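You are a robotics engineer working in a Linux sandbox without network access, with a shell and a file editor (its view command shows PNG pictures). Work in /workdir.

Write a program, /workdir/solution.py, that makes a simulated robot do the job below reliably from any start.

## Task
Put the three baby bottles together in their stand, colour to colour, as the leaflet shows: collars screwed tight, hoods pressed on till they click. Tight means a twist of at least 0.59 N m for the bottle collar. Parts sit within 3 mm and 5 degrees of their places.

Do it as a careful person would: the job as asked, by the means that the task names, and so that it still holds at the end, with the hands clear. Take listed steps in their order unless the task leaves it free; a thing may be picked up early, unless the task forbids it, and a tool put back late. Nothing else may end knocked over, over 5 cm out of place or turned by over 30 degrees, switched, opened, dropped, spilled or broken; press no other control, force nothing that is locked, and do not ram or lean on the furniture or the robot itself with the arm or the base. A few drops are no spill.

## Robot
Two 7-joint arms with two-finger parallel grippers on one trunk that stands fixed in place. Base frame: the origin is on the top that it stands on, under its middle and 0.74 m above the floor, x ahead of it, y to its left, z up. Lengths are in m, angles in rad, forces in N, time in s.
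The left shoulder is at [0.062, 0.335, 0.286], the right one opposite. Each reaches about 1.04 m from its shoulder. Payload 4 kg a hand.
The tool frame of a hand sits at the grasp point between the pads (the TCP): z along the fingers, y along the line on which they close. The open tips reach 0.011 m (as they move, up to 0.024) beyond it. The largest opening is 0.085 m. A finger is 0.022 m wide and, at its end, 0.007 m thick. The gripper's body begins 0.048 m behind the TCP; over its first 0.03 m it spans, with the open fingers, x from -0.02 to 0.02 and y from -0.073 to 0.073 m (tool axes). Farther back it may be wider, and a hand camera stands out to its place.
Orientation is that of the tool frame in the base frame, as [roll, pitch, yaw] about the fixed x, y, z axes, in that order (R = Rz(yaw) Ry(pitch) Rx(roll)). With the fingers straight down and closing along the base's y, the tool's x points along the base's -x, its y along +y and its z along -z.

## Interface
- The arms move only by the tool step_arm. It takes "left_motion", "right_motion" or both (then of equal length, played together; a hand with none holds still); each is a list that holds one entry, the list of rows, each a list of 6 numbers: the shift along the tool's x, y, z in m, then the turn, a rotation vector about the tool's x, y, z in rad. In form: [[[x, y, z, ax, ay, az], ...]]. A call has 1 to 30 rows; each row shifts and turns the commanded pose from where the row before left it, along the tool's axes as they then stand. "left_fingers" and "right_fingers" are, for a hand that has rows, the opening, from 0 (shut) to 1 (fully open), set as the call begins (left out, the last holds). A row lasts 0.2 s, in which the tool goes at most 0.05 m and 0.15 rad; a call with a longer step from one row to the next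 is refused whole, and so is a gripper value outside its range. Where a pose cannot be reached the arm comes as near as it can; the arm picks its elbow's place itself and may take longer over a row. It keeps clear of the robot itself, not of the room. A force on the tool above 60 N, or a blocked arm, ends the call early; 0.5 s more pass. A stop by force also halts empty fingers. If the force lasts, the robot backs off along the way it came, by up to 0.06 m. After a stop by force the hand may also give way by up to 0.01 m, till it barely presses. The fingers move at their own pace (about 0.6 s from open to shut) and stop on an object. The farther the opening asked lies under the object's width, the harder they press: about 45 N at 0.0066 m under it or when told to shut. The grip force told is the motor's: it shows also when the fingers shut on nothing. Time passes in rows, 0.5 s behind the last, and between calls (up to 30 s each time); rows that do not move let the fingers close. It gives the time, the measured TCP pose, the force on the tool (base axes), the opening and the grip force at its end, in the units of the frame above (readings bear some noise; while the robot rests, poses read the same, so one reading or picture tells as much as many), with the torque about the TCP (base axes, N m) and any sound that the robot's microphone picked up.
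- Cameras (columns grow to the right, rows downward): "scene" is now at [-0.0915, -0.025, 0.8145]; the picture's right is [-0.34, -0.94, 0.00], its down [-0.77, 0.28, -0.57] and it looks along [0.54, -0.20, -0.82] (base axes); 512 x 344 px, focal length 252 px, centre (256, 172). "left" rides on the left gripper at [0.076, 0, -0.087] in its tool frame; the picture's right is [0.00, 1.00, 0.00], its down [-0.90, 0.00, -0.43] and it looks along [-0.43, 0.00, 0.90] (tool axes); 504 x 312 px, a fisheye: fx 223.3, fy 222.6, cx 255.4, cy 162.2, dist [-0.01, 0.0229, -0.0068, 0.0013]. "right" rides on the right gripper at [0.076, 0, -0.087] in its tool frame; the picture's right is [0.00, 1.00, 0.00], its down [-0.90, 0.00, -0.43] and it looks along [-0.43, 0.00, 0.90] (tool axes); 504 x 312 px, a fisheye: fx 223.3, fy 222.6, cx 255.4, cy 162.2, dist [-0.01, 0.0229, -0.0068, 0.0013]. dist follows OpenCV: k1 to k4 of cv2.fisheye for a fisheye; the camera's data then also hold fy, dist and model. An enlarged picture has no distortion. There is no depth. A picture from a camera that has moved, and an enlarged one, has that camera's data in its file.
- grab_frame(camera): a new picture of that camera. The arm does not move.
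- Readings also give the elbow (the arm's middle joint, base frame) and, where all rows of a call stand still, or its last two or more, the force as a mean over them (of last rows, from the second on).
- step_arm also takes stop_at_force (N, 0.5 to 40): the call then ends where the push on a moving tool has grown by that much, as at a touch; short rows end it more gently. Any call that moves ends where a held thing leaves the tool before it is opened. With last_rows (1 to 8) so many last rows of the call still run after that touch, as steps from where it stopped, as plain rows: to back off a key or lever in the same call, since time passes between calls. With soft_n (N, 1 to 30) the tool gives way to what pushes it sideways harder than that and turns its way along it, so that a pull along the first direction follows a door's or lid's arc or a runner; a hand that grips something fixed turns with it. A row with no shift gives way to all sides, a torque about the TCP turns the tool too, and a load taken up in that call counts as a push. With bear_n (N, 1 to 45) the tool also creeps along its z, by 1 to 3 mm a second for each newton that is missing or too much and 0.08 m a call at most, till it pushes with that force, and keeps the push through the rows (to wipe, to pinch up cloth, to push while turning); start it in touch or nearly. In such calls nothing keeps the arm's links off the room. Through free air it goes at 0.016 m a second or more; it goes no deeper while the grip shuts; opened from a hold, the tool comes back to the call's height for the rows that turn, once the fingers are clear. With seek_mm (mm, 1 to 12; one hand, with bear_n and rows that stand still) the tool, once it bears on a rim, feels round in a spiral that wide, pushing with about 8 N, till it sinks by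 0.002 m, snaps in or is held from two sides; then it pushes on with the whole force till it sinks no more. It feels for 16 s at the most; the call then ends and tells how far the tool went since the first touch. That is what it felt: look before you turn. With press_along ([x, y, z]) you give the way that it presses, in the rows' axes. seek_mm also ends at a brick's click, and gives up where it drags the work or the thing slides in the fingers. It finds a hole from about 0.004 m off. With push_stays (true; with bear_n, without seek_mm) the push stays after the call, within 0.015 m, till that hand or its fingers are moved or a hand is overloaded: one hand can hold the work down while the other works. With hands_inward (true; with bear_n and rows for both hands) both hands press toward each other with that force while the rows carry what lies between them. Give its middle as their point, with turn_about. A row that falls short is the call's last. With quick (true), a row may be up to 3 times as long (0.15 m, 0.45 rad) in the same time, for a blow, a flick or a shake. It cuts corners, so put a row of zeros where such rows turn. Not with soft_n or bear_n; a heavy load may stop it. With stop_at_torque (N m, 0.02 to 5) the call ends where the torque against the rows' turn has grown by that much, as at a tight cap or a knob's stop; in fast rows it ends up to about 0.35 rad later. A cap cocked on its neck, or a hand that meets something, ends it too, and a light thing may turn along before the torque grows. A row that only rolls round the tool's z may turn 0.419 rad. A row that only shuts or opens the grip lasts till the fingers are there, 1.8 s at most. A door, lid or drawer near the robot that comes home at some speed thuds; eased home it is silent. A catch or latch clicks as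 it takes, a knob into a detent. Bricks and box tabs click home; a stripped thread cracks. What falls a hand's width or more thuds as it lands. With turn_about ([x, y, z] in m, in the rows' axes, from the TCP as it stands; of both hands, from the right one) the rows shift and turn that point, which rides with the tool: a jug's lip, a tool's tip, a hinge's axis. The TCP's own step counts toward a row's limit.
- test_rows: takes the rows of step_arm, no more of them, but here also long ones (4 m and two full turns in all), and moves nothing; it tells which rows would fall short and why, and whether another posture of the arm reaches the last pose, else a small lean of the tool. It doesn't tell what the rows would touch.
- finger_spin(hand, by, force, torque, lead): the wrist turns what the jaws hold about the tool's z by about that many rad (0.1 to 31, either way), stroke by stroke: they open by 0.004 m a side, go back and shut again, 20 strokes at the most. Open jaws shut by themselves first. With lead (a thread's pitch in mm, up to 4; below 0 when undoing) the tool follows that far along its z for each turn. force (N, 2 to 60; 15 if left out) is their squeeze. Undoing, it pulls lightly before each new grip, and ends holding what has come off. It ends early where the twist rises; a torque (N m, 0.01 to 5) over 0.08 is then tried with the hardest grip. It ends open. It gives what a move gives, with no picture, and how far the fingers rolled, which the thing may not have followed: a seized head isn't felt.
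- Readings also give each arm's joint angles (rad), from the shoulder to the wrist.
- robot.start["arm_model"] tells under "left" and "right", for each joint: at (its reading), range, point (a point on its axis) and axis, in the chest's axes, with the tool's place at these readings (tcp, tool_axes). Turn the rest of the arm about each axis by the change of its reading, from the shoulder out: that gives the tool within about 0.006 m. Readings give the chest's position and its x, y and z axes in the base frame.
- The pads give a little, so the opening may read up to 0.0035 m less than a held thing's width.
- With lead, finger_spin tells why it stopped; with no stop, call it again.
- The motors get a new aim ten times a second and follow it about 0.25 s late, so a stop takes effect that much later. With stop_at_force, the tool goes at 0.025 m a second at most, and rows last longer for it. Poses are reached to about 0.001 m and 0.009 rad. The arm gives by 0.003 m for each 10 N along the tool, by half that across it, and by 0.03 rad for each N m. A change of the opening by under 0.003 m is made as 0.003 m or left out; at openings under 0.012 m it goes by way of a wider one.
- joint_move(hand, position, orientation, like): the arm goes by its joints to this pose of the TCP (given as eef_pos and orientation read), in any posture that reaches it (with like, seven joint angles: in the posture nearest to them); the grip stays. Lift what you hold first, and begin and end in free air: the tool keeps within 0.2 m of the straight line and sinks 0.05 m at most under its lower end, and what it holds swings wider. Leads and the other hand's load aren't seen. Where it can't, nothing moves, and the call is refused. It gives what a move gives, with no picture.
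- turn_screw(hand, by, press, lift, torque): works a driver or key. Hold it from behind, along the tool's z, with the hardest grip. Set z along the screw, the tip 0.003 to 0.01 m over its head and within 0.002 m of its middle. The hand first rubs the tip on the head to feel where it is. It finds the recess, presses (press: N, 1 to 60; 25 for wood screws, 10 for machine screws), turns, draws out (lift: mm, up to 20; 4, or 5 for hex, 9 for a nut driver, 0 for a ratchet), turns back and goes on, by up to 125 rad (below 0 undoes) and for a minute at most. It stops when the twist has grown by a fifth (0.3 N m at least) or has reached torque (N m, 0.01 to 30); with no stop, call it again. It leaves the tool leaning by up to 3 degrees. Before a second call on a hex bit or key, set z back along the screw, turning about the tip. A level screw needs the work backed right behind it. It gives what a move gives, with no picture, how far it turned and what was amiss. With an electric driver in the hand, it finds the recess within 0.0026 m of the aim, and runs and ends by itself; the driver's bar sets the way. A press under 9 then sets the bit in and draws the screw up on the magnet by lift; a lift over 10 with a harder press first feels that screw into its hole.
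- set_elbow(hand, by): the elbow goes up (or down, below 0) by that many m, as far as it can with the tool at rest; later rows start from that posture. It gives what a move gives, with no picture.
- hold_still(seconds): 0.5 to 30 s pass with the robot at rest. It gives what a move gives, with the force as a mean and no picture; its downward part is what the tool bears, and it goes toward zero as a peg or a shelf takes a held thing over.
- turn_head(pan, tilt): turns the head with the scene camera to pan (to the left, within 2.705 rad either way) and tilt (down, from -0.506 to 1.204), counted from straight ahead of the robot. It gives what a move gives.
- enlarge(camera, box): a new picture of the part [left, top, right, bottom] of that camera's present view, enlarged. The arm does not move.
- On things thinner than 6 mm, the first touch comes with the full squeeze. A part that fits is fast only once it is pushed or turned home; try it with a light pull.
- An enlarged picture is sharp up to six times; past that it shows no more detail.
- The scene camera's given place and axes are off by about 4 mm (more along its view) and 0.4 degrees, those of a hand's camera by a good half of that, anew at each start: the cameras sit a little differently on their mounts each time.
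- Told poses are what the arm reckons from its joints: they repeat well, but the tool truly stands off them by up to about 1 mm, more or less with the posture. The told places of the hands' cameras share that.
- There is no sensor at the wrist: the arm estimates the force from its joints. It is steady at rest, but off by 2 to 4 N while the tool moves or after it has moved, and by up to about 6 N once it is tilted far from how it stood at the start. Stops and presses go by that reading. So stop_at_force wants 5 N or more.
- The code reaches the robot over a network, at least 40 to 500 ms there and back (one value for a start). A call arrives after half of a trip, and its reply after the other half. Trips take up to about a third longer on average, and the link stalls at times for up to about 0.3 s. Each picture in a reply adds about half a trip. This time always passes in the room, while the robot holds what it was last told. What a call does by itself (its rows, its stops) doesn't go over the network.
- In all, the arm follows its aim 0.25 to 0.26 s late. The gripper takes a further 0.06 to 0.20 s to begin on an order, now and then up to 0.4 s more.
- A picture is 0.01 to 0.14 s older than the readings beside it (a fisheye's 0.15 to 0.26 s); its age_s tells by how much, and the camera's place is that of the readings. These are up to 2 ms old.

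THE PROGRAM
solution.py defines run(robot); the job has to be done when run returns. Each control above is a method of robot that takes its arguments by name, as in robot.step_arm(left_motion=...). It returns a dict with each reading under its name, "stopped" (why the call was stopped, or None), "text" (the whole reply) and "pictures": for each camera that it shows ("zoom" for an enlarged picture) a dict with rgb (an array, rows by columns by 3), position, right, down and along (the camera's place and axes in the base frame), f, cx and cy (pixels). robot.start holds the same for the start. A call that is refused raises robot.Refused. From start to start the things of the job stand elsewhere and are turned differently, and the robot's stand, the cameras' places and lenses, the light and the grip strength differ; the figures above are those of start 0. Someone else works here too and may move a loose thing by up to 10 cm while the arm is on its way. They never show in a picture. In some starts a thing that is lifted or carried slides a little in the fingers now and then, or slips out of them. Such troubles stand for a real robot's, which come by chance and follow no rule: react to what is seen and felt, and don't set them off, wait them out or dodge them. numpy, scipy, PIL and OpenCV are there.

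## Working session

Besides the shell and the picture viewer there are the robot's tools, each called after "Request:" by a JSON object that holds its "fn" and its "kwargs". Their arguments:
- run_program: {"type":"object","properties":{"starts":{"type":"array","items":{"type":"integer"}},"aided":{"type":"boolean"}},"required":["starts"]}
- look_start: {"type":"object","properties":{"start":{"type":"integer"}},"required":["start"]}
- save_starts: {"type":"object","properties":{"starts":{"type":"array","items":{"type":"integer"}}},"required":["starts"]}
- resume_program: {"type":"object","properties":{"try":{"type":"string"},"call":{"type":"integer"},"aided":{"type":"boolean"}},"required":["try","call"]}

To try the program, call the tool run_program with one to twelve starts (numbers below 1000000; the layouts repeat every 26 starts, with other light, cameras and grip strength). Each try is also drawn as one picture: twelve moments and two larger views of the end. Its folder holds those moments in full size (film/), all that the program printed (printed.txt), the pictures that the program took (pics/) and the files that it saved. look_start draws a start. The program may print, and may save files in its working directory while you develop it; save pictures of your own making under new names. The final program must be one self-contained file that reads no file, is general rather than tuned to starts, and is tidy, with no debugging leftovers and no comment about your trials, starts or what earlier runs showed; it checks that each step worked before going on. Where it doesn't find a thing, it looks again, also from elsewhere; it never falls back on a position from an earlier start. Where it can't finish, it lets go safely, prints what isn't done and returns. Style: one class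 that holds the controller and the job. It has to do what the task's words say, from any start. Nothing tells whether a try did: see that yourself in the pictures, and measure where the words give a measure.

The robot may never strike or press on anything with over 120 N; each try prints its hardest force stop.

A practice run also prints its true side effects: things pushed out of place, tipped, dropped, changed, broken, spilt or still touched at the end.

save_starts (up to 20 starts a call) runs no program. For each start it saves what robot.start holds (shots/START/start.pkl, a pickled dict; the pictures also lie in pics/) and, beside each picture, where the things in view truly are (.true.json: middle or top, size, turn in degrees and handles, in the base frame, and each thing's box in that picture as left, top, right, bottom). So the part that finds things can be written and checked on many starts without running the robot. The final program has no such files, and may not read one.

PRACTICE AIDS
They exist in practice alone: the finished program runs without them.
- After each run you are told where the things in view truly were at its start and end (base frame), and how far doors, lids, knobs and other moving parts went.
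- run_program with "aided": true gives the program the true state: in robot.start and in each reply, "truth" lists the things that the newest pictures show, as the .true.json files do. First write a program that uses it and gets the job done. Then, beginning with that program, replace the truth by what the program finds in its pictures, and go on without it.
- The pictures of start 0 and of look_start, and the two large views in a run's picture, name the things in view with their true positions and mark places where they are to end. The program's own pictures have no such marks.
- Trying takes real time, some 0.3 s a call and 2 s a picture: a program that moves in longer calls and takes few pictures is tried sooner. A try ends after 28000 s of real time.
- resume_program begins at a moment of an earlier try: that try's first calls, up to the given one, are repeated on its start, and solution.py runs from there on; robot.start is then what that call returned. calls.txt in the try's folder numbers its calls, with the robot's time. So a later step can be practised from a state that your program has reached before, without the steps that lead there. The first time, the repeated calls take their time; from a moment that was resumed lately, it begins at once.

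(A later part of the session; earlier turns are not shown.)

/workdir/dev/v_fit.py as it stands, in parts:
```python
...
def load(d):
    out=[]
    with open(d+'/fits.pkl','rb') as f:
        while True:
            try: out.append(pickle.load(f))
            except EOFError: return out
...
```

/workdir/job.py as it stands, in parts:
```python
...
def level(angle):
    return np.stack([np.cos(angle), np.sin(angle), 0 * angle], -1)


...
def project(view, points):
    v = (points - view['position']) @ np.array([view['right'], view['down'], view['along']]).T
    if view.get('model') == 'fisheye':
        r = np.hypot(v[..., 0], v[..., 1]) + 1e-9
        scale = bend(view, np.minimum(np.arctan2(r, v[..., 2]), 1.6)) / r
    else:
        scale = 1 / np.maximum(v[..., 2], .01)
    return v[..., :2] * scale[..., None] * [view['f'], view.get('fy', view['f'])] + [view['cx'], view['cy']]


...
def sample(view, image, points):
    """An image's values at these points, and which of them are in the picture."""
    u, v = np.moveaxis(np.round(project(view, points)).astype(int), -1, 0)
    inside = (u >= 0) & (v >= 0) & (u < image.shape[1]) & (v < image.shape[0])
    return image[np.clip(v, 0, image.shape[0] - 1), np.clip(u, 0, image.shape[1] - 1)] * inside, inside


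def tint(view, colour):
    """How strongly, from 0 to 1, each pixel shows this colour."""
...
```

View /workdir/dev/mont.png

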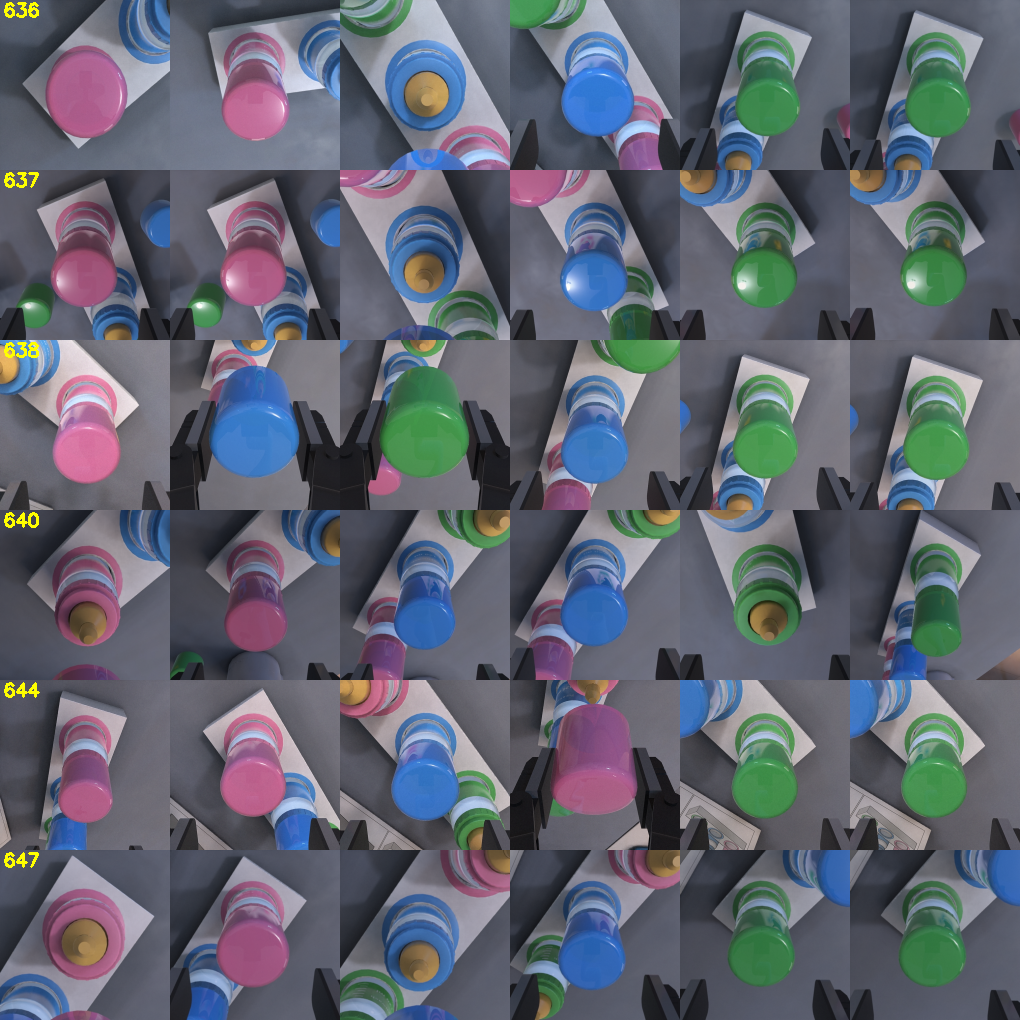

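```bash
cd /workdir && python - <<'E'
import sys,glob,json,cv2,numpy as np
sys.path.insert(0,'/workdir')
from job import project,tint,sample
miss=[(636,(.662,-.152)),(637,(.22,-.118)),(638,(.662,-.144)),(640,(.209,-.539)),(640,(.211,-.622)),(644,(.504,.374)),(647,(.705,-.078))]
row=[]
for n,xy in miss:
    fs=sorted(glob.glob('runs/057_start%d/pics/*_zoom.json'%n),key=lambda f:int(f.split('/')[-1].split('_')[0])); last=None
    for f in fs:
        v={a:np.array(b) if isinstance(b,list) else b for a,b in json.load(open(f)).items()}
        if v['position'][2]>.45: continue
        im=cv2.imread(f[:-4]+'png'); v['rgb']=im[...,::-1].copy(); p=project(v,np.array([*xy,.128])); c=np.array(im.shape[1::-1])/2
        if np.linalg.norm(p-c)<.33*im.shape[0] and sample(v,tint(v,'amber'),np.array([[*xy,.128]]))[0][0]>.5: last=(im,f)
    t=cv2.resize(last[0],(180,180),interpolation=cv2.INTER_AREA); cv2.putText(t,'%d #%s/%s'%(n,last[1].split('/')[-1].split('_')[0],fs[-1].split('/')[-1].split('_')[0]),(3,14),0,.45,(0,255,255),1); row.append(t)
cv2.imwrite('dev/mont.png',np.hstack(row))
E
cat runs/057_start636/printed.txt; ls runs/057_start636/pics | grep png | sort -n | sed -n 1,60p | tr '\n' ' '
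```

```text
Beginning the step anew: the bottle does not go in.
All three bottles are put together.
000_left.png 000_right.png 000_scene.png 010_scene.png 011_zoom.png 012_zoom.png 013_zoom.png 014_zoom.png 015_zoom.png 016_zoom.png 017_zoom.png 018_zoom.png 019_zoom.png 023_zoom.png 024_zoom.png 025_zoom.png 026_zoom.png 029_zoom.png 031_zoom.png 034_zoom.png 036_zoom.png 039_zoom.png 041_zoom.png 044_zoom.png 052_zoom.png 060_zoom.png 063_zoom.png 071_zoom.png 079_zoom.png 082_zoom.png 089_zoom.png 096_zoom.png 110_zoom.png 117_zoom.png 124_zoom.png 131_zoom.png 151_scene.png 152_zoom.png 153_zoom.png 154_zoom.png 155_zoom.png 156_zoom.png 157_zoom.png 158_zoom.png 159_zoom.png 160_zoom.png 163_zoom.png 164_zoom.png 165_zoom.png 166_zoom.png 169_zoom.png 176_zoom.png 187_zoom.png 189_zoom.png 193_zoom.png 197_zoom.png 198_zoom.png 208_zoom.png 210_zoom.png 214_zoom.png 
```

View /workdir/dev/mont.png

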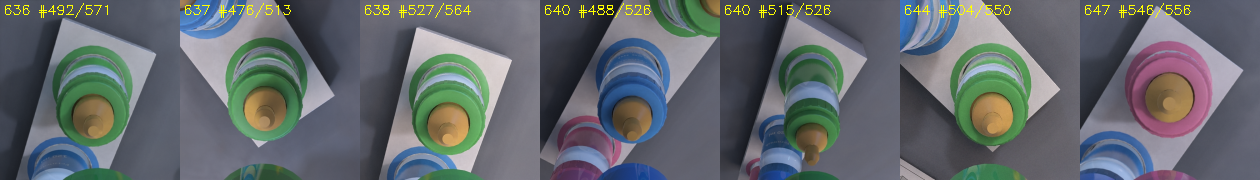

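View /workdir/runs/057_start636/film.png

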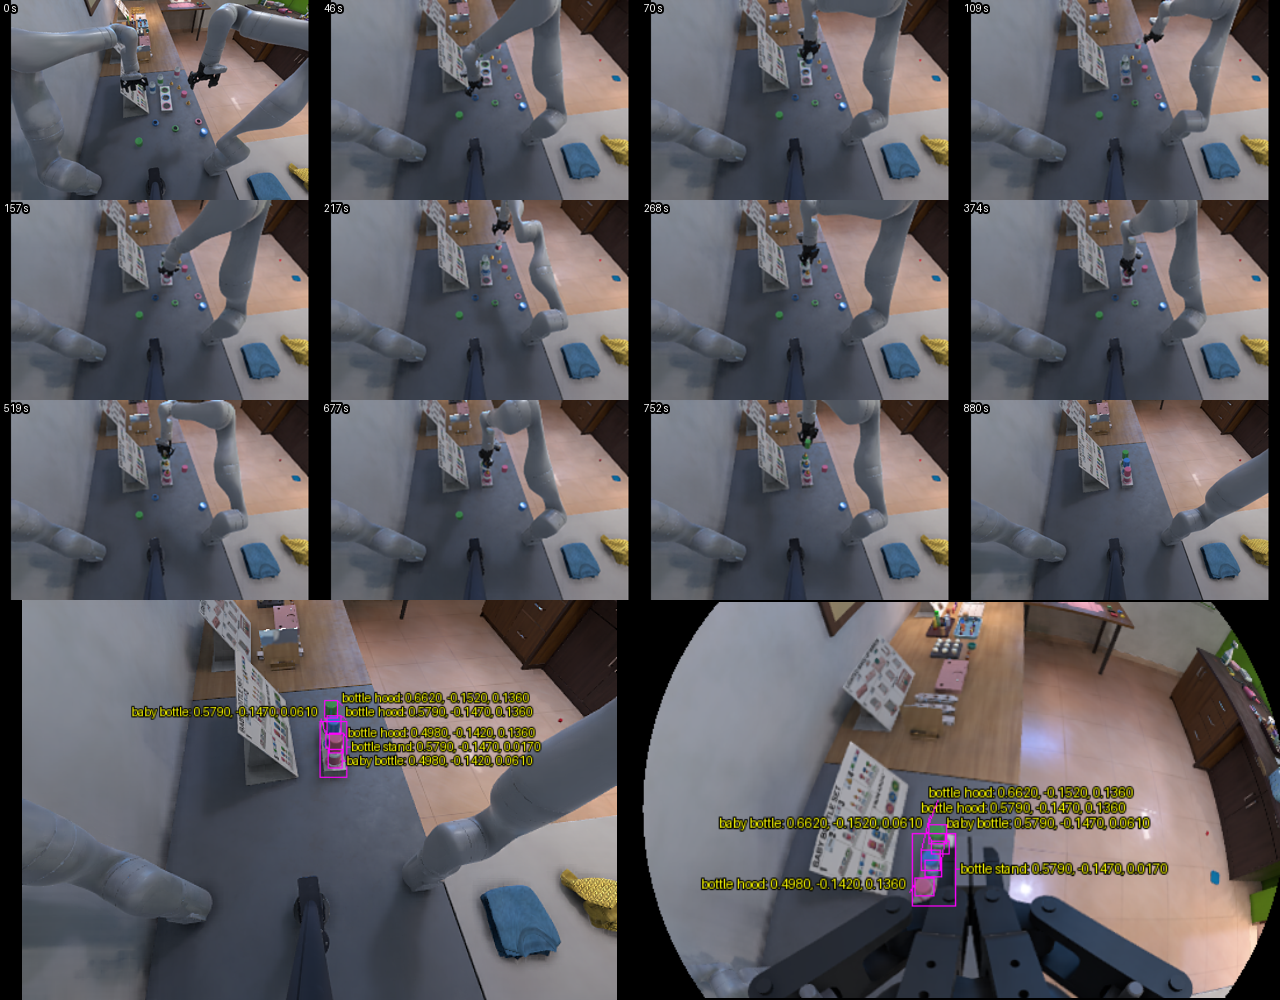

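Request:
{"fn": "run_program", "kwargs": {"starts": [648,649,650,651,652,653,654,655,656,657,658,659]}}

```text
start 648: the program ran to its end; ended at 904 s after 454 calls; force stops 0; side effects: none; picture: runs/058_start648/film.png
truly, at the start (base frame, m): bottle stand middle [0.224, -0.157, 0.017], turned -69.0 degrees; baby bottle middle [0.185, -0.332, 0.055], turned 0.0 degrees; bottle teat middle [0.007, -0.094, 0.021], turned -17.0 degrees; baby bottle middle [0.251, -0.384, 0.055], turned -178.0 degrees; bottle teat middle [-0.025, -0.271, 0.021], turned 31.0 degrees; baby bottle middle [0.117, -0.428, 0.055], turned 45.0 degrees; bottle teat middle [0.077, -0.244, 0.021], turned 21.0 degrees; bottle collar middle [0.213, 0.118, 0.009], turned -16.0 degrees; bottle hood middle [0.053, 0.086, 0.022], turned 9.0 degrees; bottle collar middle [0.26, 0.045, 0.009], turned -110.0 degrees; bottle hood middle [0.16, 0.031, 0.022], turned -144.0 degrees; bottle collar middle [-0.009, 0.181, 0.009], turned -162.0 degrees; bottle hood middle [0.352, 0.117, 0.022], turned 80.0 degrees; bottle leaflet middle [0.449, -0.206, 0.133], turned -99.0 degrees; mirror pane middle [0.31, -0.688, 0.093], turned 0.0 degrees; slotted block middle [0.31, -0.69, 0.015], turned 0.0 degrees
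truly, at the end (base frame, m): bottle stand middle [0.223, -0.155, 0.017], turned -68.0 degrees; baby bottle middle [0.193, -0.078, 0.061], turned 40.0 degrees; baby bottle middle [0.223, -0.154, 0.061], turned -110.0 degrees; baby bottle middle [0.253, -0.231, 0.061], turned 14.0 degrees; bottle teat middle [0.223, -0.154, 0.129], turned -34.0 degrees; bottle collar middle [0.193, -0.078, 0.111], turned 122.0 degrees; bottle hood middle [0.193, -0.078, 0.136], turned -28.0 degrees; bottle collar middle [0.223, -0.154, 0.111], turned 49.0 degrees; bottle hood middle [0.223, -0.154, 0.136], turned -159.0 degrees; bottle hood middle [0.253, -0.231, 0.136], turned 99.0 degrees
All three bottles are put together.

start 649: the program ran to its end; ended at 890 s after 478 calls; force stops 0; side effects: none; picture: runs/058_start649/film.png
truly, at the start (base frame, m): bottle stand middle [0.464, -0.167, 0.017], turned 14.0 degrees; baby bottle middle [0.687, -0.031, 0.055], turned 113.0 degrees; bottle teat middle [0.603, -0.321, 0.021], turned -41.0 degrees; baby bottle middle [0.584, -0.047, 0.055], turned 14.0 degrees; bottle teat middle [0.687, -0.286, 0.021], turned 170.0 degrees; baby bottle middle [0.654, -0.168, 0.055], turned 20.0 degrees; bottle teat middle [0.784, -0.115, 0.021], turned 74.0 degrees; bottle collar middle [0.244, -0.322, 0.009], turned -131.0 degrees; bottle hood middle [0.265, -0.238, 0.022], turned 1.0 degrees; bottle collar middle [0.437, -0.051, 0.009], turned -14.0 degrees; bottle hood middle [0.156, -0.177, 0.022], turned -47.0 degrees; bottle collar middle [0.239, -0.113, 0.009], turned -9.0 degrees; bottle hood middle [0.248, 0.049, 0.022], turned -100.0 degrees; bottle leaflet middle [0.525, 0.165, 0.133], turned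 -1.0 degrees
truly, at the end (base frame, m): bottle stand middle [0.463, -0.169, 0.017], turned 15.0 degrees; baby bottle middle [0.383, -0.19, 0.061], turned 99.0 degrees; bottle teat middle [0.383, -0.19, 0.129], turned -31.0 degrees; baby bottle middle [0.463, -0.169, 0.061], turned -13.0 degrees; bottle teat middle [0.462, -0.169, 0.129], turned 178.0 degrees; baby bottle middle [0.543, -0.148, 0.061], turned -4.0 degrees; bottle teat middle [0.542, -0.148, 0.129], turned 53.0 degrees; bottle collar middle [0.383, -0.19, 0.111], turned 76.0 degrees; bottle hood middle [0.383, -0.19, 0.136], turned 37.0 degrees; bottle collar middle [0.463, -0.169, 0.111], turned -122.0 degrees; bottle hood middle [0.463, -0.169, 0.136], turned -22.0 degrees; bottle collar middle [0.543, -0.148, 0.111], turned 105.0 degrees; bottle hood middle [0.543, -0.148, 0.136], turned -87.0 degrees
Beginning the step anew: the fingers missed the collar.
All three bottles are put together.

start 650: the program ran to its end; ended at 1068 s after 604 calls; force stops 0; side effects: none; picture: runs/058_start650/film.png
truly, at the start (base frame, m): bottle stand middle [0.62, -0.129, 0.017], turned -2.0 degrees; baby bottle middle [0.888, -0.186, 0.055], turned -145.0 degrees; bottle teat middle [0.691, -0.246, 0.021], turned -16.0 degrees; baby bottle middle [0.582, -0.246, 0.055], turned -159.0 degrees; bottle teat middle [0.667, -0.022, 0.021], turned -94.0 degrees; baby bottle middle [0.799, -0.141, 0.055], turned 64.0 degrees; bottle teat middle [0.766, -0.296, 0.021], turned 157.0 degrees; bottle collar middle [0.263, -0.255, 0.009], turned -45.0 degrees; bottle hood middle [0.436, -0.151, 0.022], turned 85.0 degrees; bottle collar middle [0.441, -0.068, 0.009], turned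 20.0 degrees; bottle hood middle [0.246, -0.114, 0.022], turned -140.0 degrees; bottle collar middle [0.341, 0.058, 0.009], turned -179.0 degrees; bottle hood middle [0.362, -0.206, 0.022], turned 56.0 degrees; bottle leaflet middle [0.665, 0.14, 0.133], turned 6.0 degrees
truly, at the end (base frame, m): bottle stand middle [0.623, -0.127, 0.017], turned -3.0 degrees; baby bottle middle [0.541, -0.123, 0.061], turned -174.0 degrees; bottle teat middle [0.623, -0.127, 0.129], turned -25.0 degrees; baby bottle middle [0.623, -0.127, 0.061], turned -168.0 degrees; bottle teat middle [0.541, -0.123, 0.129], turned 6.0 degrees; baby bottle middle [0.705, -0.131, 0.061], turned -120.0 degrees; bottle teat middle [0.705, -0.131, 0.129], turned 143.0 degrees; bottle collar middle [0.541, -0.123, 0.111], turned 143.0 degrees; bottle hood middle [0.541, -0.123, 0.136], turned 73.0 degrees; bottle collar middle [0.623, -0.127, 0.111], turned 73.0 degrees; bottle hood middle [0.623, -0.127, 0.136], turned -161.0 degrees; bottle collar middle [0.705, -0.131, 0.111], turned -101.0 degrees; bottle hood middle [0.705, -0.131, 0.136], turned 49.0 degrees
Beginning the step anew: a move was stopped: stopped in row 5 (right hand): the held thing left the tool; the commanded pose is now the measured one.
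Beginning the step anew: a move was stopped: stopped in row 4 (right hand): the held thing left the tool; the commanded pose is now the measured one.
Beginning the step anew: a move was stopped: stopped in row 6 (right hand): the held thing left the tool; the commanded pose is now the measured one.
All three bottles are put together.

start 651: the program ran to its end; ended at 794 s after 433 calls; force stops 0; side effects: none; picture: runs/058_start651/film.png
truly, at the start (base frame, m): bottle stand middle [0.218, -0.056, 0.017], turned -88.0 degrees; baby bottle middle [0.231, -0.388, 0.055], turned 173.0 degrees; bottle teat middle [0.31, -0.159, 0.021], turned 179.0 degrees; baby bottle middle [0.202, -0.263, 0.055], turned -56.0 degrees; bottle teat middle [0.121, -0.208, 0.021], turned -8.0 degrees; baby bottle middle [0.327, -0.255, 0.055], turned -92.0 degrees; bottle teat middle [0.023, -0.243, 0.021], turned -95.0 degrees; bottle collar middle [0.031, 0.178, 0.009], turned -41.0 degrees; bottle hood middle [0.117, 0.047, 0.022], turned 77.0 degrees; bottle collar middle [0.265, 0.227, 0.009], turned 92.0 degrees; bottle hood middle [0.383, 0.15, 0.022], turned -91.0 degrees; bottle collar middle [0.216, 0.157, 0.009], turned -106.0 degrees; bottle hood middle [0.138, 0.164, 0.022], turned 130.0 degrees; bottle leaflet middle [0.477, -0.186, 0.133], turned -93.0 degrees; mirror pane middle [0.36, -0.638, 0.093], turned 0.0 degrees; slotted block middle [0.36, -0.64, 0.015], turned 0.0 degrees
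truly, at the end (base frame, m): bottle stand middle [0.219, -0.057, 0.017], turned -87.0 degrees; baby bottle middle [0.216, 0.026, 0.061], turned 150.0 degrees; bottle teat middle [0.216, 0.026, 0.129], turned -115.0 degrees; baby bottle middle [0.22, -0.056, 0.061], turned -128.0 degrees; bottle teat middle [0.22, -0.057, 0.129], turned -114.0 degrees; baby bottle middle [0.224, -0.138, 0.061], turned -131.0 degrees; bottle collar middle [0.216, 0.026, 0.111], turned 24.0 degrees; bottle hood middle [0.216, 0.026, 0.136], turned 98.0 degrees; bottle collar middle [0.22, -0.056, 0.111], turned -139.0 degrees; bottle hood middle [0.22, -0.056, 0.136], turned -89.0 degrees; bottle collar middle [0.224, -0.138, 0.111], turned 62.0 degrees; bottle hood middle [0.224, -0.138, 0.136], turned 98.0 degrees
All three bottles are put together.

start 652: the program ran to its end; ended at 989 s after 565 calls; force stops 0; side effects: none; picture: runs/058_start652/film.png
truly, at the start (base frame, m): bottle stand middle [0.429, 0.206, 0.017], turned 54.0 degrees; baby bottle middle [0.481, 0.431, 0.055], turned 161.0 degrees; bottle teat middle [0.535, 0.352, 0.021], turned -149.0 degrees; baby bottle middle [0.372, 0.338, 0.055], turned -101.0 degrees; bottle teat middle [0.603, 0.413, 0.021], turned 78.0 degrees; baby bottle middle [0.739, 0.298, 0.055], turned 108.0 degrees; bottle teat middle [0.675, 0.181, 0.021], turned -148.0 degrees; bottle collar middle [0.279, -0.083, 0.009], turned 74.0 degrees; bottle hood middle [0.231, 0.034, 0.022], turned 135.0 degrees; bottle collar middle [0.217, 0.127, 0.009], turned 49.0 degrees; bottle hood middle [0.082, 0.107, 0.022], turned 71.0 degrees; bottle collar middle [0.155, 0.192, 0.009], turned -85.0 degrees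; bottle hood middle [0.404, -0.018, 0.022], turned 142.0 degrees; bottle leaflet middle [0.292, 0.506, 0.133], turned 38.0 degrees; mirror pane middle [0.727, 0.741, 0.093], turned 135.0 degrees
truly, at the end (base frame, m): bottle stand middle [0.423, 0.202, 0.017], turned 56.0 degrees; baby bottle middle [0.378, 0.133, 0.061], turned 105.0 degrees; bottle teat middle [0.47, 0.27, 0.129], turned -175.0 degrees; baby bottle middle [0.423, 0.202, 0.061], turned -96.0 degrees; bottle teat middle [0.378, 0.133, 0.129], turned 14.0 degrees; baby bottle middle [0.469, 0.271, 0.061], turned 122.0 degrees; bottle teat middle [0.422, 0.202, 0.129], turned -161.0 degrees; bottle collar middle [0.378, 0.133, 0.111], turned -79.0 degrees; bottle hood middle [0.378, 0.133, 0.136], turned 165.0 degrees; bottle collar middle [0.423, 0.202, 0.111], turned -91.0 degrees; bottle hood middle [0.423, 0.202, 0.136], turned 26.0 degrees; bottle collar middle [0.469, 0.271, 0.111], turned 138.0 degrees; bottle hood middle [0.469, 0.271, 0.136], turned -174.0 degrees
Beginning the step anew: a move was stopped: stopped in row 1 (left hand): the force on the tool changed by as much as was asked; the commanded pose now lies on the row's line, as far along as the tool got.
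All three bottles are put together.

start 653: the program ran to its end; ended at 946 s after 544 calls; force stops 0; side effects: none; picture: runs/058_start653/film.png
truly, at the start (base frame, m): bottle stand middle [0.238, -0.18, 0.017], turned -90.0 degrees; baby bottle middle [0.151, -0.218, 0.055], turned 177.0 degrees; bottle teat middle [0.125, -0.042, 0.021], turned 133.0 degrees; baby bottle middle [0.332, -0.358, 0.055], turned -172.0 degrees; bottle teat middle [0.194, -0.016, 0.021], turned 153.0 degrees; baby bottle middle [0.021, -0.227, 0.055], turned -72.0 degrees; bottle teat middle [0.06, -0.095, 0.021], turned -130.0 degrees; bottle collar middle [0.232, 0.306, 0.009], turned 167.0 degrees; bottle hood middle [0.154, 0.064, 0.022], turned -105.0 degrees; bottle collar middle [0.464, 0.245, 0.009], turned -47.0 degrees; bottle hood middle [0.31, 0.102, 0.022], turned 131.0 degrees; bottle collar middle [0.032, 0.175, 0.009], turned -16.0 degrees; bottle hood middle [0.266, 0.206, 0.022], turned 31.0 degrees; bottle leaflet middle [0.492, -0.141, 0.133], turned -93.0 degrees; mirror pane middle [0.36, -0.588, 0.093], turned 0.0 degrees
truly, at the end (base frame, m): bottle stand middle [0.237, -0.182, 0.017], turned -89.0 degrees; baby bottle middle [0.235, -0.1, 0.061], turned 99.0 degrees; bottle teat middle [0.236, -0.1, 0.129], turned 139.0 degrees; baby bottle middle [0.236, -0.182, 0.061], turned -28.0 degrees; bottle teat middle [0.238, -0.266, 0.129], turned 172.0 degrees; baby bottle middle [0.238, -0.265, 0.061], turned 77.0 degrees; bottle teat middle [0.236, -0.182, 0.129], turned -105.0 degrees; bottle collar middle [0.235, -0.1, 0.111], turned -57.0 degrees; bottle hood middle [0.235, -0.1, 0.136], turned -100.0 degrees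; bottle collar middle [0.236, -0.182, 0.111], turned 63.0 degrees; bottle hood middle [0.236, -0.182, 0.136], turned 107.0 degrees; bottle collar middle [0.238, -0.265, 0.111], turned -116.0 degrees; bottle hood middle [0.238, -0.265, 0.136], turned -136.0 degrees
Beginning the step anew: a move was stopped: stopped in row 5 (left hand): the held thing left the tool; the commanded pose is now the measured one.
Beginning the step anew: the fingers missed the teat.
All three bottles are put together.

start 654: the program ran to its end; ended at 808 s after 448 calls; force stops 0; side effects: none; picture: runs/058_start654/film.png
truly, at the start (base frame, m): bottle stand middle [0.581, -0.094, 0.017], turned 17.0 degrees; baby bottle middle [0.631, -0.302, 0.055], turned 90.0 degrees; bottle teat middle [0.371, -0.233, 0.021], turned 73.0 degrees; baby bottle middle [0.852, -0.079, 0.055], turned -92.0 degrees; bottle teat middle [0.557, -0.21, 0.021], turned -49.0 degrees; baby bottle middle [0.78, -0.069, 0.055], turned 99.0 degrees; bottle teat middle [0.767, -0.273, 0.021], turned 151.0 degrees; bottle collar middle [0.337, 0.02, 0.009], turned 59.0 degrees; bottle hood middle [0.41, -0.333, 0.022], turned -161.0 degrees; bottle collar middle [0.398, -0.15, 0.009], turned -80.0 degrees; bottle hood middle [0.435, -0.247, 0.022], turned 171.0 degrees; bottle collar middle [0.521, -0.293, 0.009], turned -26.0 degrees; bottle hood middle [0.313, -0.304, 0.022], turned 145.0 degrees; bottle leaflet middle [0.647, 0.159, 0.133], turned 3.0 degrees
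truly, at the end (base frame, m): bottle stand middle [0.582, -0.094, 0.017], turned 18.0 degrees; baby bottle middle [0.505, -0.12, 0.061], turned 106.0 degrees; bottle teat middle [0.505, -0.119, 0.129], turned 87.0 degrees; baby bottle middle [0.583, -0.094, 0.061], turned -128.0 degrees; bottle teat middle [0.583, -0.094, 0.129], turned -27.0 degrees; baby bottle middle [0.661, -0.069, 0.061], turned 70.0 degrees; bottle teat middle [0.66, -0.069, 0.129], turned 144.0 degrees; bottle collar middle [0.505, -0.12, 0.111], turned -179.0 degrees; bottle hood middle [0.505, -0.12, 0.136], turned -134.0 degrees; bottle collar middle [0.583, -0.094, 0.111], turned 34.0 degrees; bottle hood middle [0.583, -0.094, 0.136], turned 175.0 degrees; bottle collar middle [0.661, -0.069, 0.111], turned 130.0 degrees; bottle hood middle [0.661, -0.069, 0.136], turned 161.0 degrees
All three bottles are put together.

start 655: the program ran to its end; ended at 818 s after 499 calls; force stops 0; side effects: none; picture: runs/058_start655/film.png
truly, at the start (base frame, m): bottle stand middle [0.299, 0.583, 0.017], turned 75.0 degrees; baby bottle middle [0.346, 0.855, 0.055], turned -1.0 degrees; bottle teat middle [0.328, 0.783, 0.021], turned -173.0 degrees; baby bottle middle [0.478, 0.55, 0.055], turned 173.0 degrees; bottle teat middle [0.508, 0.635, 0.021], turned -101.0 degrees; baby bottle middle [0.259, 0.793, 0.055], turned 157.0 degrees; bottle teat middle [0.412, 0.65, 0.021], turned -134.0 degrees; bottle collar middle [0.193, 0.36, 0.009], turned 52.0 degrees; bottle hood middle [0.334, 0.324, 0.022], turned -63.0 degrees; bottle collar middle [0.484, 0.244, 0.009], turned 3.0 degrees; bottle hood middle [0.23, 0.248, 0.022], turned -43.0 degrees; bottle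 collar middle [0.477, 0.411, 0.009], turned 30.0 degrees; bottle hood middle [0.556, 0.351, 0.022], turned -8.0 degrees
truly, at the end (base frame, m): bottle stand middle [0.298, 0.583, 0.017], turned 76.0 degrees; baby bottle middle [0.279, 0.502, 0.061], turned -67.0 degrees; bottle teat middle [0.298, 0.582, 0.129], turned 137.0 degrees; baby bottle middle [0.299, 0.582, 0.061], turned 153.0 degrees; bottle teat middle [0.279, 0.503, 0.129], turned -126.0 degrees; baby bottle middle [0.318, 0.663, 0.061], turned 139.0 degrees; bottle teat middle [0.318, 0.663, 0.129], turned -116.0 degrees; bottle collar middle [0.279, 0.502, 0.111], turned -149.0 degrees; bottle hood middle [0.279, 0.502, 0.136], turned -23.0 degrees; bottle collar middle [0.299, 0.582, 0.111], turned -167.0 degrees; bottle hood middle [0.299, 0.582, 0.136], turned 32.0 degrees; bottle collar middle [0.318, 0.663, 0.111], turned -115.0 degrees; bottle hood middle [0.318, 0.663, 0.136], turned 49.0 degrees
Beginning the step anew: the amber teat is not where it had been seen.
All three bottles are put together.

start 656: the program ran to its end; ended at 881 s after 458 calls; force stops 0; side effects: none; picture: runs/058_start656/film.png
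truly, at the start (base frame, m): bottle stand middle [0.215, -0.04, 0.017], turned -90.0 degrees; baby bottle middle [0.186, -0.333, 0.055], turned 175.0 degrees; bottle teat middle [0.136, -0.061, 0.021], turned -21.0 degrees; baby bottle middle [0.32, -0.055, 0.055], turned -161.0 degrees; bottle teat middle [0.072, -0.082, 0.021], turned 30.0 degrees; baby bottle middle [0.263, -0.262, 0.055], turned -65.0 degrees; bottle teat middle [0.052, -0.179, 0.021], turned -15.0 degrees; bottle collar middle [0.023, 0.193, 0.009], turned 179.0 degrees; bottle hood middle [0.206, 0.18, 0.022], turned -75.0 degrees; bottle collar middle [0.308, 0.22, 0.009], turned -21.0 degrees; bottle hood middle [0.148, 0.254, 0.022], turned 156.0 degrees; bottle collar middle [0.301, 0.312, 0.009], turned -74.0 degrees; bottle hood middle [0.115, 0.118, 0.022], turned -69.0 degrees; bottle leaflet middle [0.475, 0.025, 0.133], turned -87.0 degrees
truly, at the end (base frame, m): bottle stand middle [0.215, -0.039, 0.017], turned -89.0 degrees; baby bottle middle [0.213, 0.043, 0.061], turned 149.0 degrees; bottle teat middle [0.216, -0.122, 0.129], turned 89.0 degrees; baby bottle middle [0.215, -0.04, 0.061], turned 174.0 degrees; bottle teat middle [0.215, -0.039, 0.129], turned 44.0 degrees; baby bottle middle [0.217, -0.122, 0.061], turned -86.0 degrees; bottle collar middle [0.213, 0.043, 0.111], turned -153.0 degrees; bottle hood middle [0.213, 0.043, 0.136], turned -82.0 degrees; bottle collar middle [0.215, -0.04, 0.111], turned -133.0 degrees; bottle hood middle [0.215, -0.04, 0.136], turned -145.0 degrees; bottle collar middle [0.217, -0.122, 0.111], turned 52.0 degrees; bottle hood middle [0.217, -0.122, 0.136], turned -97.0 degrees
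All three bottles are put together.

start 657: the program ran to its end; ended at 1065 s after 561 calls; force stops 0; side effects: none; picture: runs/058_start657/film.png
truly, at the start (base frame, m): bottle stand middle [0.185, 0.34, 0.017], turned 90.0 degrees; baby bottle middle [0.079, 0.459, 0.055], turned 63.0 degrees; bottle teat middle [0.282, 0.4, 0.021], turned 109.0 degrees; baby bottle middle [0.178, 0.525, 0.055], turned -71.0 degrees; bottle teat middle [0.319, 0.493, 0.021], turned 60.0 degrees; baby bottle middle [0.175, 0.652, 0.055], turned 8.0 degrees; bottle teat middle [0.248, 0.529, 0.021], turned 23.0 degrees; bottle collar middle [0.373, 0.299, 0.009], turned 65.0 degrees; bottle hood middle [0.003, 0.126, 0.022], turned 108.0 degrees; bottle collar middle [0.105, 0.203, 0.009], turned 93.0 degrees; bottle hood middle [0.291, 0.194, 0.022], turned -151.0 degrees; bottle collar middle [0.332, 0.009, 0.009], turned -40.0 degrees; bottle hood middle [0.145, 0.049, 0.022], turned -12.0 degrees
truly, at the end (base frame, m): bottle stand middle [0.188, 0.336, 0.017], turned 90.0 degrees; baby bottle middle [0.189, 0.255, 0.061], turned -60.0 degrees; bottle teat middle [0.188, 0.337, 0.129], turned 65.0 degrees; baby bottle middle [0.188, 0.337, 0.061], turned -163.0 degrees; bottle teat middle [0.189, 0.255, 0.129], turned -16.0 degrees; baby bottle middle [0.188, 0.419, 0.061], turned -55.0 degrees; bottle teat middle [0.188, 0.419, 0.129], turned -69.0 degrees; bottle collar middle [0.189, 0.255, 0.111], turned 180.0 degrees; bottle hood middle [0.189, 0.255, 0.136], turned 33.0 degrees; bottle collar middle [0.188, 0.337, 0.111], turned -45.0 degrees; bottle hood middle [0.188, 0.337, 0.136], turned 93.0 degrees; bottle collar middle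 [0.188, 0.419, 0.111], turned 115.0 degrees; bottle hood middle [0.188, 0.419, 0.136], turned 94.0 degrees
All three bottles are put together.

start 658: the program ran to its end; ended at 874 s after 469 calls; force stops 0; side effects: none; picture: runs/058_start658/film.png
truly, at the start (base frame, m): bottle stand middle [0.544, -0.131, 0.017], turned -180.0 degrees; baby bottle middle [0.754, -0.026, 0.055], turned 44.0 degrees; bottle teat middle [0.28, -0.138, 0.021], turned -137.0 degrees; baby bottle middle [0.758, -0.188, 0.055], turned 26.0 degrees; bottle teat middle [0.664, -0.234, 0.021], turned -78.0 degrees; baby bottle middle [0.473, -0.243, 0.055], turned -42.0 degrees; bottle teat middle [0.608, -0.02, 0.021], turned 81.0 degrees; bottle collar middle [0.186, -0.22, 0.009], turned -47.0 degrees; bottle hood middle [0.264, -0.225, 0.022], turned 168.0 degrees; bottle collar middle [0.192, -0.135, 0.009], turned -129.0 degrees; bottle hood middle [0.115, -0.115, 0.022], turned 9.0 degrees; bottle collar middle [0.499, -0.031, 0.009], turned 115.0 degrees; bottle hood middle [0.251, 0.086, 0.022], turned -86.0 degrees; bottle leaflet middle [0.517, 0.161, 0.133], turned -4.0 degrees
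truly, at the end (base frame, m): bottle stand middle [0.542, -0.13, 0.017], turned -179.0 degrees; baby bottle middle [0.624, -0.129, 0.061], turned 5.0 degrees; bottle teat middle [0.624, -0.129, 0.129], turned 170.0 degrees; baby bottle middle [0.542, -0.13, 0.061], turned 27.0 degrees; bottle teat middle [0.461, -0.132, 0.129], turned -113.0 degrees; baby bottle middle [0.461, -0.132, 0.061], turned -49.0 degrees; bottle teat middle [0.542, -0.129, 0.129], turned 54.0 degrees; bottle collar middle [0.624, -0.129, 0.111], turned 93.0 degrees; bottle hood middle [0.624, -0.129, 0.136], turned -152.0 degrees; bottle collar middle [0.542, -0.13, 0.111], turned 30.0 degrees; bottle hood middle [0.542, -0.13, 0.136], turned 48.0 degrees; bottle collar middle [0.461, -0.132, 0.111], turned -169.0 degrees; bottle hood middle [0.461, -0.132, 0.136], turned -138.0 degrees
All three bottles are put together.

start 659: the program ran to its end; ended at 834 s after 449 calls; force stops 0; side effects: none; picture: runs/058_start659/film.png
truly, at the start (base frame, m): bottle stand middle [0.212, -0.055, 0.017], turned -87.0 degrees; baby bottle middle [0.308, -0.324, 0.055], turned -140.0 degrees; bottle teat middle [0.057, -0.199, 0.021], turned 129.0 degrees; baby bottle middle [0.201, -0.265, 0.055], turned -177.0 degrees; bottle teat middle [0.203, 0.142, 0.021], turned 13.0 degrees; baby bottle middle [0.314, -0.138, 0.055], turned 179.0 degrees; bottle teat middle [0.052, 0.119, 0.021], turned 144.0 degrees; bottle collar middle [0.121, 0.076, 0.009], turned -104.0 degrees; bottle hood middle [0.292, 0.136, 0.022], turned 54.0 degrees; bottle collar middle [0.383, 0.192, 0.009], turned 119.0 degrees; bottle hood middle [0.156, 0.295, 0.022], turned 58.0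 degrees; bottle collar middle [0.328, 0.053, 0.009], turned 135.0 degrees; bottle hood middle [0.132, 0.185, 0.022], turned 92.0 degrees; bottle leaflet middle [0.506, -0.095, 0.133], turned -86.0 degrees
truly, at the end (base frame, m): bottle stand middle [0.21, -0.067, 0.017], turned -86.0 degrees; baby bottle middle [0.204, 0.015, 0.061], turned 174.0 degrees; baby bottle middle [0.211, -0.066, 0.061], turned 172.0 degrees; bottle teat middle [0.218, -0.148, 0.129], turned -93.0 degrees; baby bottle middle [0.217, -0.149, 0.061], turned 146.0 degrees; bottle collar middle [0.204, 0.015, 0.111], turned -31.0 degrees; bottle hood middle [0.204, 0.015, 0.136], turned 58.0 degrees; bottle collar middle [0.211, -0.066, 0.111], turned -86.0 degrees; bottle hood middle [0.211, -0.066, 0.136], turned 133.0 degrees; bottle collar middle [0.217, -0.149, 0.111], turned -107.0 degrees; bottle hood middle [0.217, -0.149, 0.136], turned 100.0 degrees
All three bottles are put together.
```

```bash
cd /workdir && md5sum solution.py job.py; python - <<'E'
import sys,glob,json,cv2,numpy as np
sys.path.insert(0,'/workdir')
from job import project,tint,sample
miss=[(648,(.193,-.078)),(648,(.253,-.231)),(651,(.224,-.138)),(656,(.213,.043)),(659,(.204,.015)),(659,(.211,-.066))]
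row=[]
for n,xy in miss:
    fs=sorted(glob.glob('runs/058_start%d/pics/*_zoom.json'%n),key=lambda f:int(f.split('/')[-1].split('_')[0])); last=None
    for f in fs:
        v={a:np.array(b) if isinstance(b,list) else b for a,b in json.load(open(f)).items()}
        if v['position'][2]>.45: continue
        im=cv2.imread(f[:-4]+'png'); v['rgb']=im[...,::-1].copy(); p=project(v,np.array([*xy,.128])); c=np.array(im.shape[1::-1])/2
        if np.linalg.norm(p-c)<.33*im.shape[0] and sample(v,tint(v,'amber'),np.array([[*xy,.128]]))[0][0]>.5: last=(im,f)
    t=cv2.resize(last[0],(180,180),interpolation=cv2.INTER_AREA); cv2.putText(t,'%d #%s/%s'%(n,last[1].split('/')[-1].split('_')[0],fs[-1].split('/')[-1].split('_')[0]),(3,14),0,.45,(0,255,255),1); row.append(t)
cv2.imwrite('dev/mont.png',np.hstack(row))
E
```

```text
b671ee50351e16cb08356a251f50a5a8  solution.py
b671ee50351e16cb08356a251f50a5a8  job.py
```

View /workdir/dev/mont.png

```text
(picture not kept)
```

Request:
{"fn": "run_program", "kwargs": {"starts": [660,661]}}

```text
start 660: the program ran to its end; ended at 1001 s after 525 calls; force stops 0; side effects: none; picture: runs/059_start660/film.png
truly, at the start (base frame, m): bottle stand middle [0.725, -0.148, 0.017], turned -169.0 degrees; baby bottle middle [0.834, -0.032, 0.055], turned 106.0 degrees; bottle teat middle [0.545, -0.164, 0.021], turned 122.0 degrees; baby bottle middle [0.578, -0.038, 0.055], turned 89.0 degrees; bottle teat middle [0.408, -0.11, 0.021], turned 80.0 degrees; baby bottle middle [0.878, -0.29, 0.055], turned -178.0 degrees; bottle teat middle [0.475, -0.132, 0.021], turned 144.0 degrees; bottle collar middle [0.458, -0.04, 0.009], turned -163.0 degrees; bottle hood middle [0.19, 0.005, 0.022], turned -46.0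 degrees; bottle collar middle [0.486, -0.245, 0.009], turned 83.0 degrees; bottle hood middle [0.376, -0.263, 0.022], turned 81.0 degrees; bottle collar middle [0.42, -0.339, 0.009], turned -16.0 degrees; bottle hood middle [0.377, 0.053, 0.022], turned 112.0 degrees; bottle leaflet middle [0.667, 0.15, 0.133], turned 10.0 degrees
truly, at the end (base frame, m): bottle stand middle [0.724, -0.147, 0.017], turned -167.0 degrees; baby bottle middle [0.804, -0.129, 0.061], turned 74.0 degrees; bottle teat middle [0.804, -0.129, 0.129], turned 58.0 degrees; baby bottle middle [0.724, -0.147, 0.061], turned 61.0 degrees; bottle teat middle [0.644, -0.165, 0.129], turned 49.0 degrees; baby bottle middle [0.644, -0.165, 0.061], turned -173.0 degrees; bottle teat middle [0.724, -0.147, 0.129], turned 121.0 degrees; bottle collar middle [0.804, -0.129, 0.111], turned -67.0 degrees; bottle hood middle [0.804, -0.129, 0.136], turned -137.0 degrees; bottle collar middle [0.724, -0.147, 0.111], turned -116.0 degrees; bottle hood middle [0.724, -0.147, 0.136], turned 81.0 degrees; bottle collar middle [0.644, -0.165, 0.111], turned -180.0 degrees; bottle hood middle [0.644, -0.165, 0.136], turned 20.0 degrees
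Beginning the step anew: a move was stopped: stopped in row 9 (right hand): the held thing left the tool; the commanded pose is now the measured one.
All three bottles are put together.

start 661: the program ran to its end; ended at 960 s after 542 calls; force stops 0; side effects: none; picture: runs/059_start661/film.png
truly, at the start (base frame, m): bottle stand middle [0.373, -0.498, 0.017], turned 135.0 degrees; baby bottle middle [0.448, -0.42, 0.055], turned -28.0 degrees; bottle teat middle [0.149, -0.034, 0.021], turned 104.0 degrees; baby bottle middle [0.512, -0.339, 0.055], turned 164.0 degrees; bottle teat middle [0.413, -0.231, 0.021], turned 113.0 degrees; baby bottle middle [0.506, -0.485, 0.055], turned 176.0 degrees; bottle teat middle [0.271, -0.521, 0.021], turned -25.0 degrees; bottle collar middle [0.302, -0.125, 0.009], turned 19.0 degrees; bottle hood middle [0.24, -0.185, 0.022], turned -117.0 degrees; bottle collar middle [0.348, -0.332, 0.009], turned -87.0 degrees; bottle hood middle [0.229, 0.074, 0.022], turned 132.0 degrees; bottle collar middle [-0.069, -0.167, 0.009], turned 112.0 degrees; bottle hood middle [0.12, -0.155, 0.022], turned -79.0 degrees; bottle leaflet middle [0.541, -0.138, 0.133], turned -45.0 degrees; mirror pane middle [0.812, -0.585, 0.093], turned 45.0 degrees
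truly, at the end (base frame, m): bottle stand middle [0.321, -0.455, 0.017], turned 136.0 degrees; baby bottle middle [0.381, -0.513, 0.061], turned -60.0 degrees; bottle teat middle [0.381, -0.513, 0.129], turned -33.0 degrees; baby bottle middle [0.322, -0.455, 0.061], turned 116.0 degrees; bottle teat middle [0.262, -0.399, 0.129], turned 6.0 degrees; baby bottle middle [0.263, -0.398, 0.061], turned 82.0 degrees; bottle teat middle [0.321, -0.456, 0.129], turned 21.0 degrees; bottle collar middle [0.381, -0.513, 0.111], turned -118.0 degrees; bottle hood middle [0.381, -0.513, 0.136], turned -180.0 degrees; bottle collar middle [0.322, -0.455, 0.111], turned -34.0 degrees; bottle hood middle [0.322, -0.455, 0.136], turned 36.0 degrees; bottle collar middle [0.263, -0.398, 0.111], turned 45.0 degrees; bottle hood middle [0.263, -0.398, 0.136], turned -169.0 degrees
Beginning the step anew: the pink ring is not where it had been seen.
All three bottles are put together.
```

```bash
cd /workdir; sed -n 18,62p runs/059_start661/calls.txt | tr '\n' ';'; echo; ls runs/059_start661/pics | grep png | sort -n | sed -n 1,45p | tr '\n' ' '; python - <<'E'
import sys,glob,json,cv2,numpy as np
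sys.path.insert(0,'/workdir')
from job import project,level
d='runs/059_start661/pics/'
fs=sorted(glob.glob(d+'*_scene.json'),key=lambda f:int(f.split('/')[-1].split('_')[0])); row=[]
for f in fs[1:3]:
    v={a:np.array(b) if isinstance(b,list) else b for a,b in json.load(open(f)).items()}; im=cv2.imread(f[:-4]+'png')
    k=4; c=project(v,np.array([.35,-.47,.03])); x0,y0=np.int32(np.clip(c-[75,55],0,None)); t=cv2.resize(im[y0:y0+110,x0:x0+150],None,fx=k,fy=k,interpolation=cv2.INTER_CUBIC)
    for mid,col in(((.373,-.498),(0,0,255)),((.321,-.455),(0,255,255))):
        a,b=level(np.radians(135)),level(np.radians(225)); P=np.array([np.r_[mid,.034]+.125*i*a+.04*j*b for i,j in((1,1),(1,-1),(-1,-1),(-1,1))])
        cv2.polylines(t,[np.int32((project(v,P)-[x0,y0])*k)],True,col,1)
    cv2.putText(t,f.split('/')[-1],(3,16),0,.6,(0,255,255),2); row.append(cv2.resize(t,(540,396)))
cv2.imwrite('dev/mont.png',np.hstack(row))
E
```

```text
18 35.0 s joint_move;19 36.9 s step_arm;20 37.0 s enlarge;21 37.6 s enlarge;22 38.2 s enlarge;23 38.7 s enlarge;24 45.1 s step_arm;25 45.2 s enlarge;26 46.9 s step_arm;27 47.1 s enlarge;28 51.7 s step_arm;29 51.8 s enlarge;30 53.5 s step_arm;31 53.6 s enlarge;32 58.3 s step_arm;33 58.4 s enlarge;34 60.2 s step_arm;35 64.8 s step_arm;36 68.0 s joint_move;37 69.1 s turn_head;38 69.3 s grab_frame;39 69.5 s enlarge;40 69.7 s enlarge;41 69.9 s enlarge;42 70.1 s enlarge;43 70.3 s enlarge;44 70.5 s enlarge;45 70.8 s enlarge;46 71.0 s enlarge;47 71.3 s enlarge;48 76.2 s joint_move;49 78.0 s step_arm;50 78.1 s enlarge;51 78.8 s enlarge;52 79.5 s enlarge;53 80.0 s enlarge;54 85.2 s step_arm;55 85.4 s enlarge;56 87.1 s step_arm;57 87.2 s enlarge;58 91.9 s step_arm;59 92.1 s enlarge;60 94.4 s step_arm;61 94.5 s enlarge;62 98.5 s step_arm;
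000_left.png 000_right.png 000_scene.png 010_scene.png 011_zoom.png 012_zoom.png 013_zoom.png 014_zoom.png 015_zoom.png 016_zoom.png 017_zoom.png 018_zoom.png 019_zoom.png 023_zoom.png 024_zoom.png 025_zoom.png 026_zoom.png 029_zoom.png 031_zoom.png 034_zoom.png 036_zoom.png 039_zoom.png 045_scene.png 046_zoom.png 047_zoom.png 048_zoom.png 049_zoom.png 050_zoom.png 051_zoom.png 052_zoom.png 053_zoom.png 054_zoom.png 058_zoom.png 059_zoom.png 060_zoom.png 061_zoom.png 064_zoom.png 066_zoom.png 069_zoom.png 071_zoom.png 074_zoom.png 076_zoom.png 079_zoom.png 089_zoom.png 099_zoom.png 
```

View /workdir/dev/mont.png

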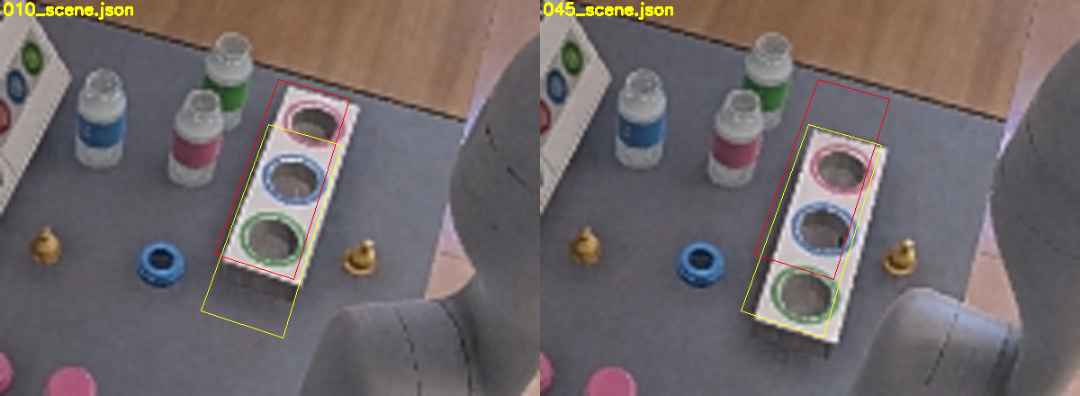

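```bash
cd /workdir && md5sum solution.py runs/057_start636/solution.py runs/058_start650/solution.py runs/059_start661/solution.py && grep -c "^class " solution.py && grep -n "open(\|truth\|pickle\|print(" solution.py; cat runs/05[789]_start*/printed.txt | cut -c1-125 | sed 's/in row [0-9]* ([a-z]* hand)//' | cut -c1-95 | sort | uniq -c | sort -rn
```

```text
b671ee50351e16cb08356a251f50a5a8  solution.py
b671ee50351e16cb08356a251f50a5a8  runs/057_start636/solution.py
b671ee50351e16cb08356a251f50a5a8  runs/058_start650/solution.py
b671ee50351e16cb08356a251f50a5a8  runs/059_start661/solution.py
1
1560:                print(f'Beginning the step anew: {trouble}.')
1565:            print(f'The arms could not be parked: {trouble}.')
1566:        print('Not done: ' + '; '.join(self.undone()) + '.' if self.undone() else 'All three bottles are put together.')
     26 All three bottles are put together.
      5 Beginning the step anew: a move was stopped: stopped : the held thing left the tool; the comman
      1 Beginning the step anew: the pink ring is not where it had been seen.
      1 Beginning the step anew: the fingers missed the teat.
      1 Beginning the step anew: the fingers missed the collar.
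      1 Beginning the step anew: the bottle does not go in.
      1 Beginning the step anew: the amber teat is not where it had been seen.
      1 Beginning the step anew: a move was stopped: stopped : the force on the tool changed by as much
```

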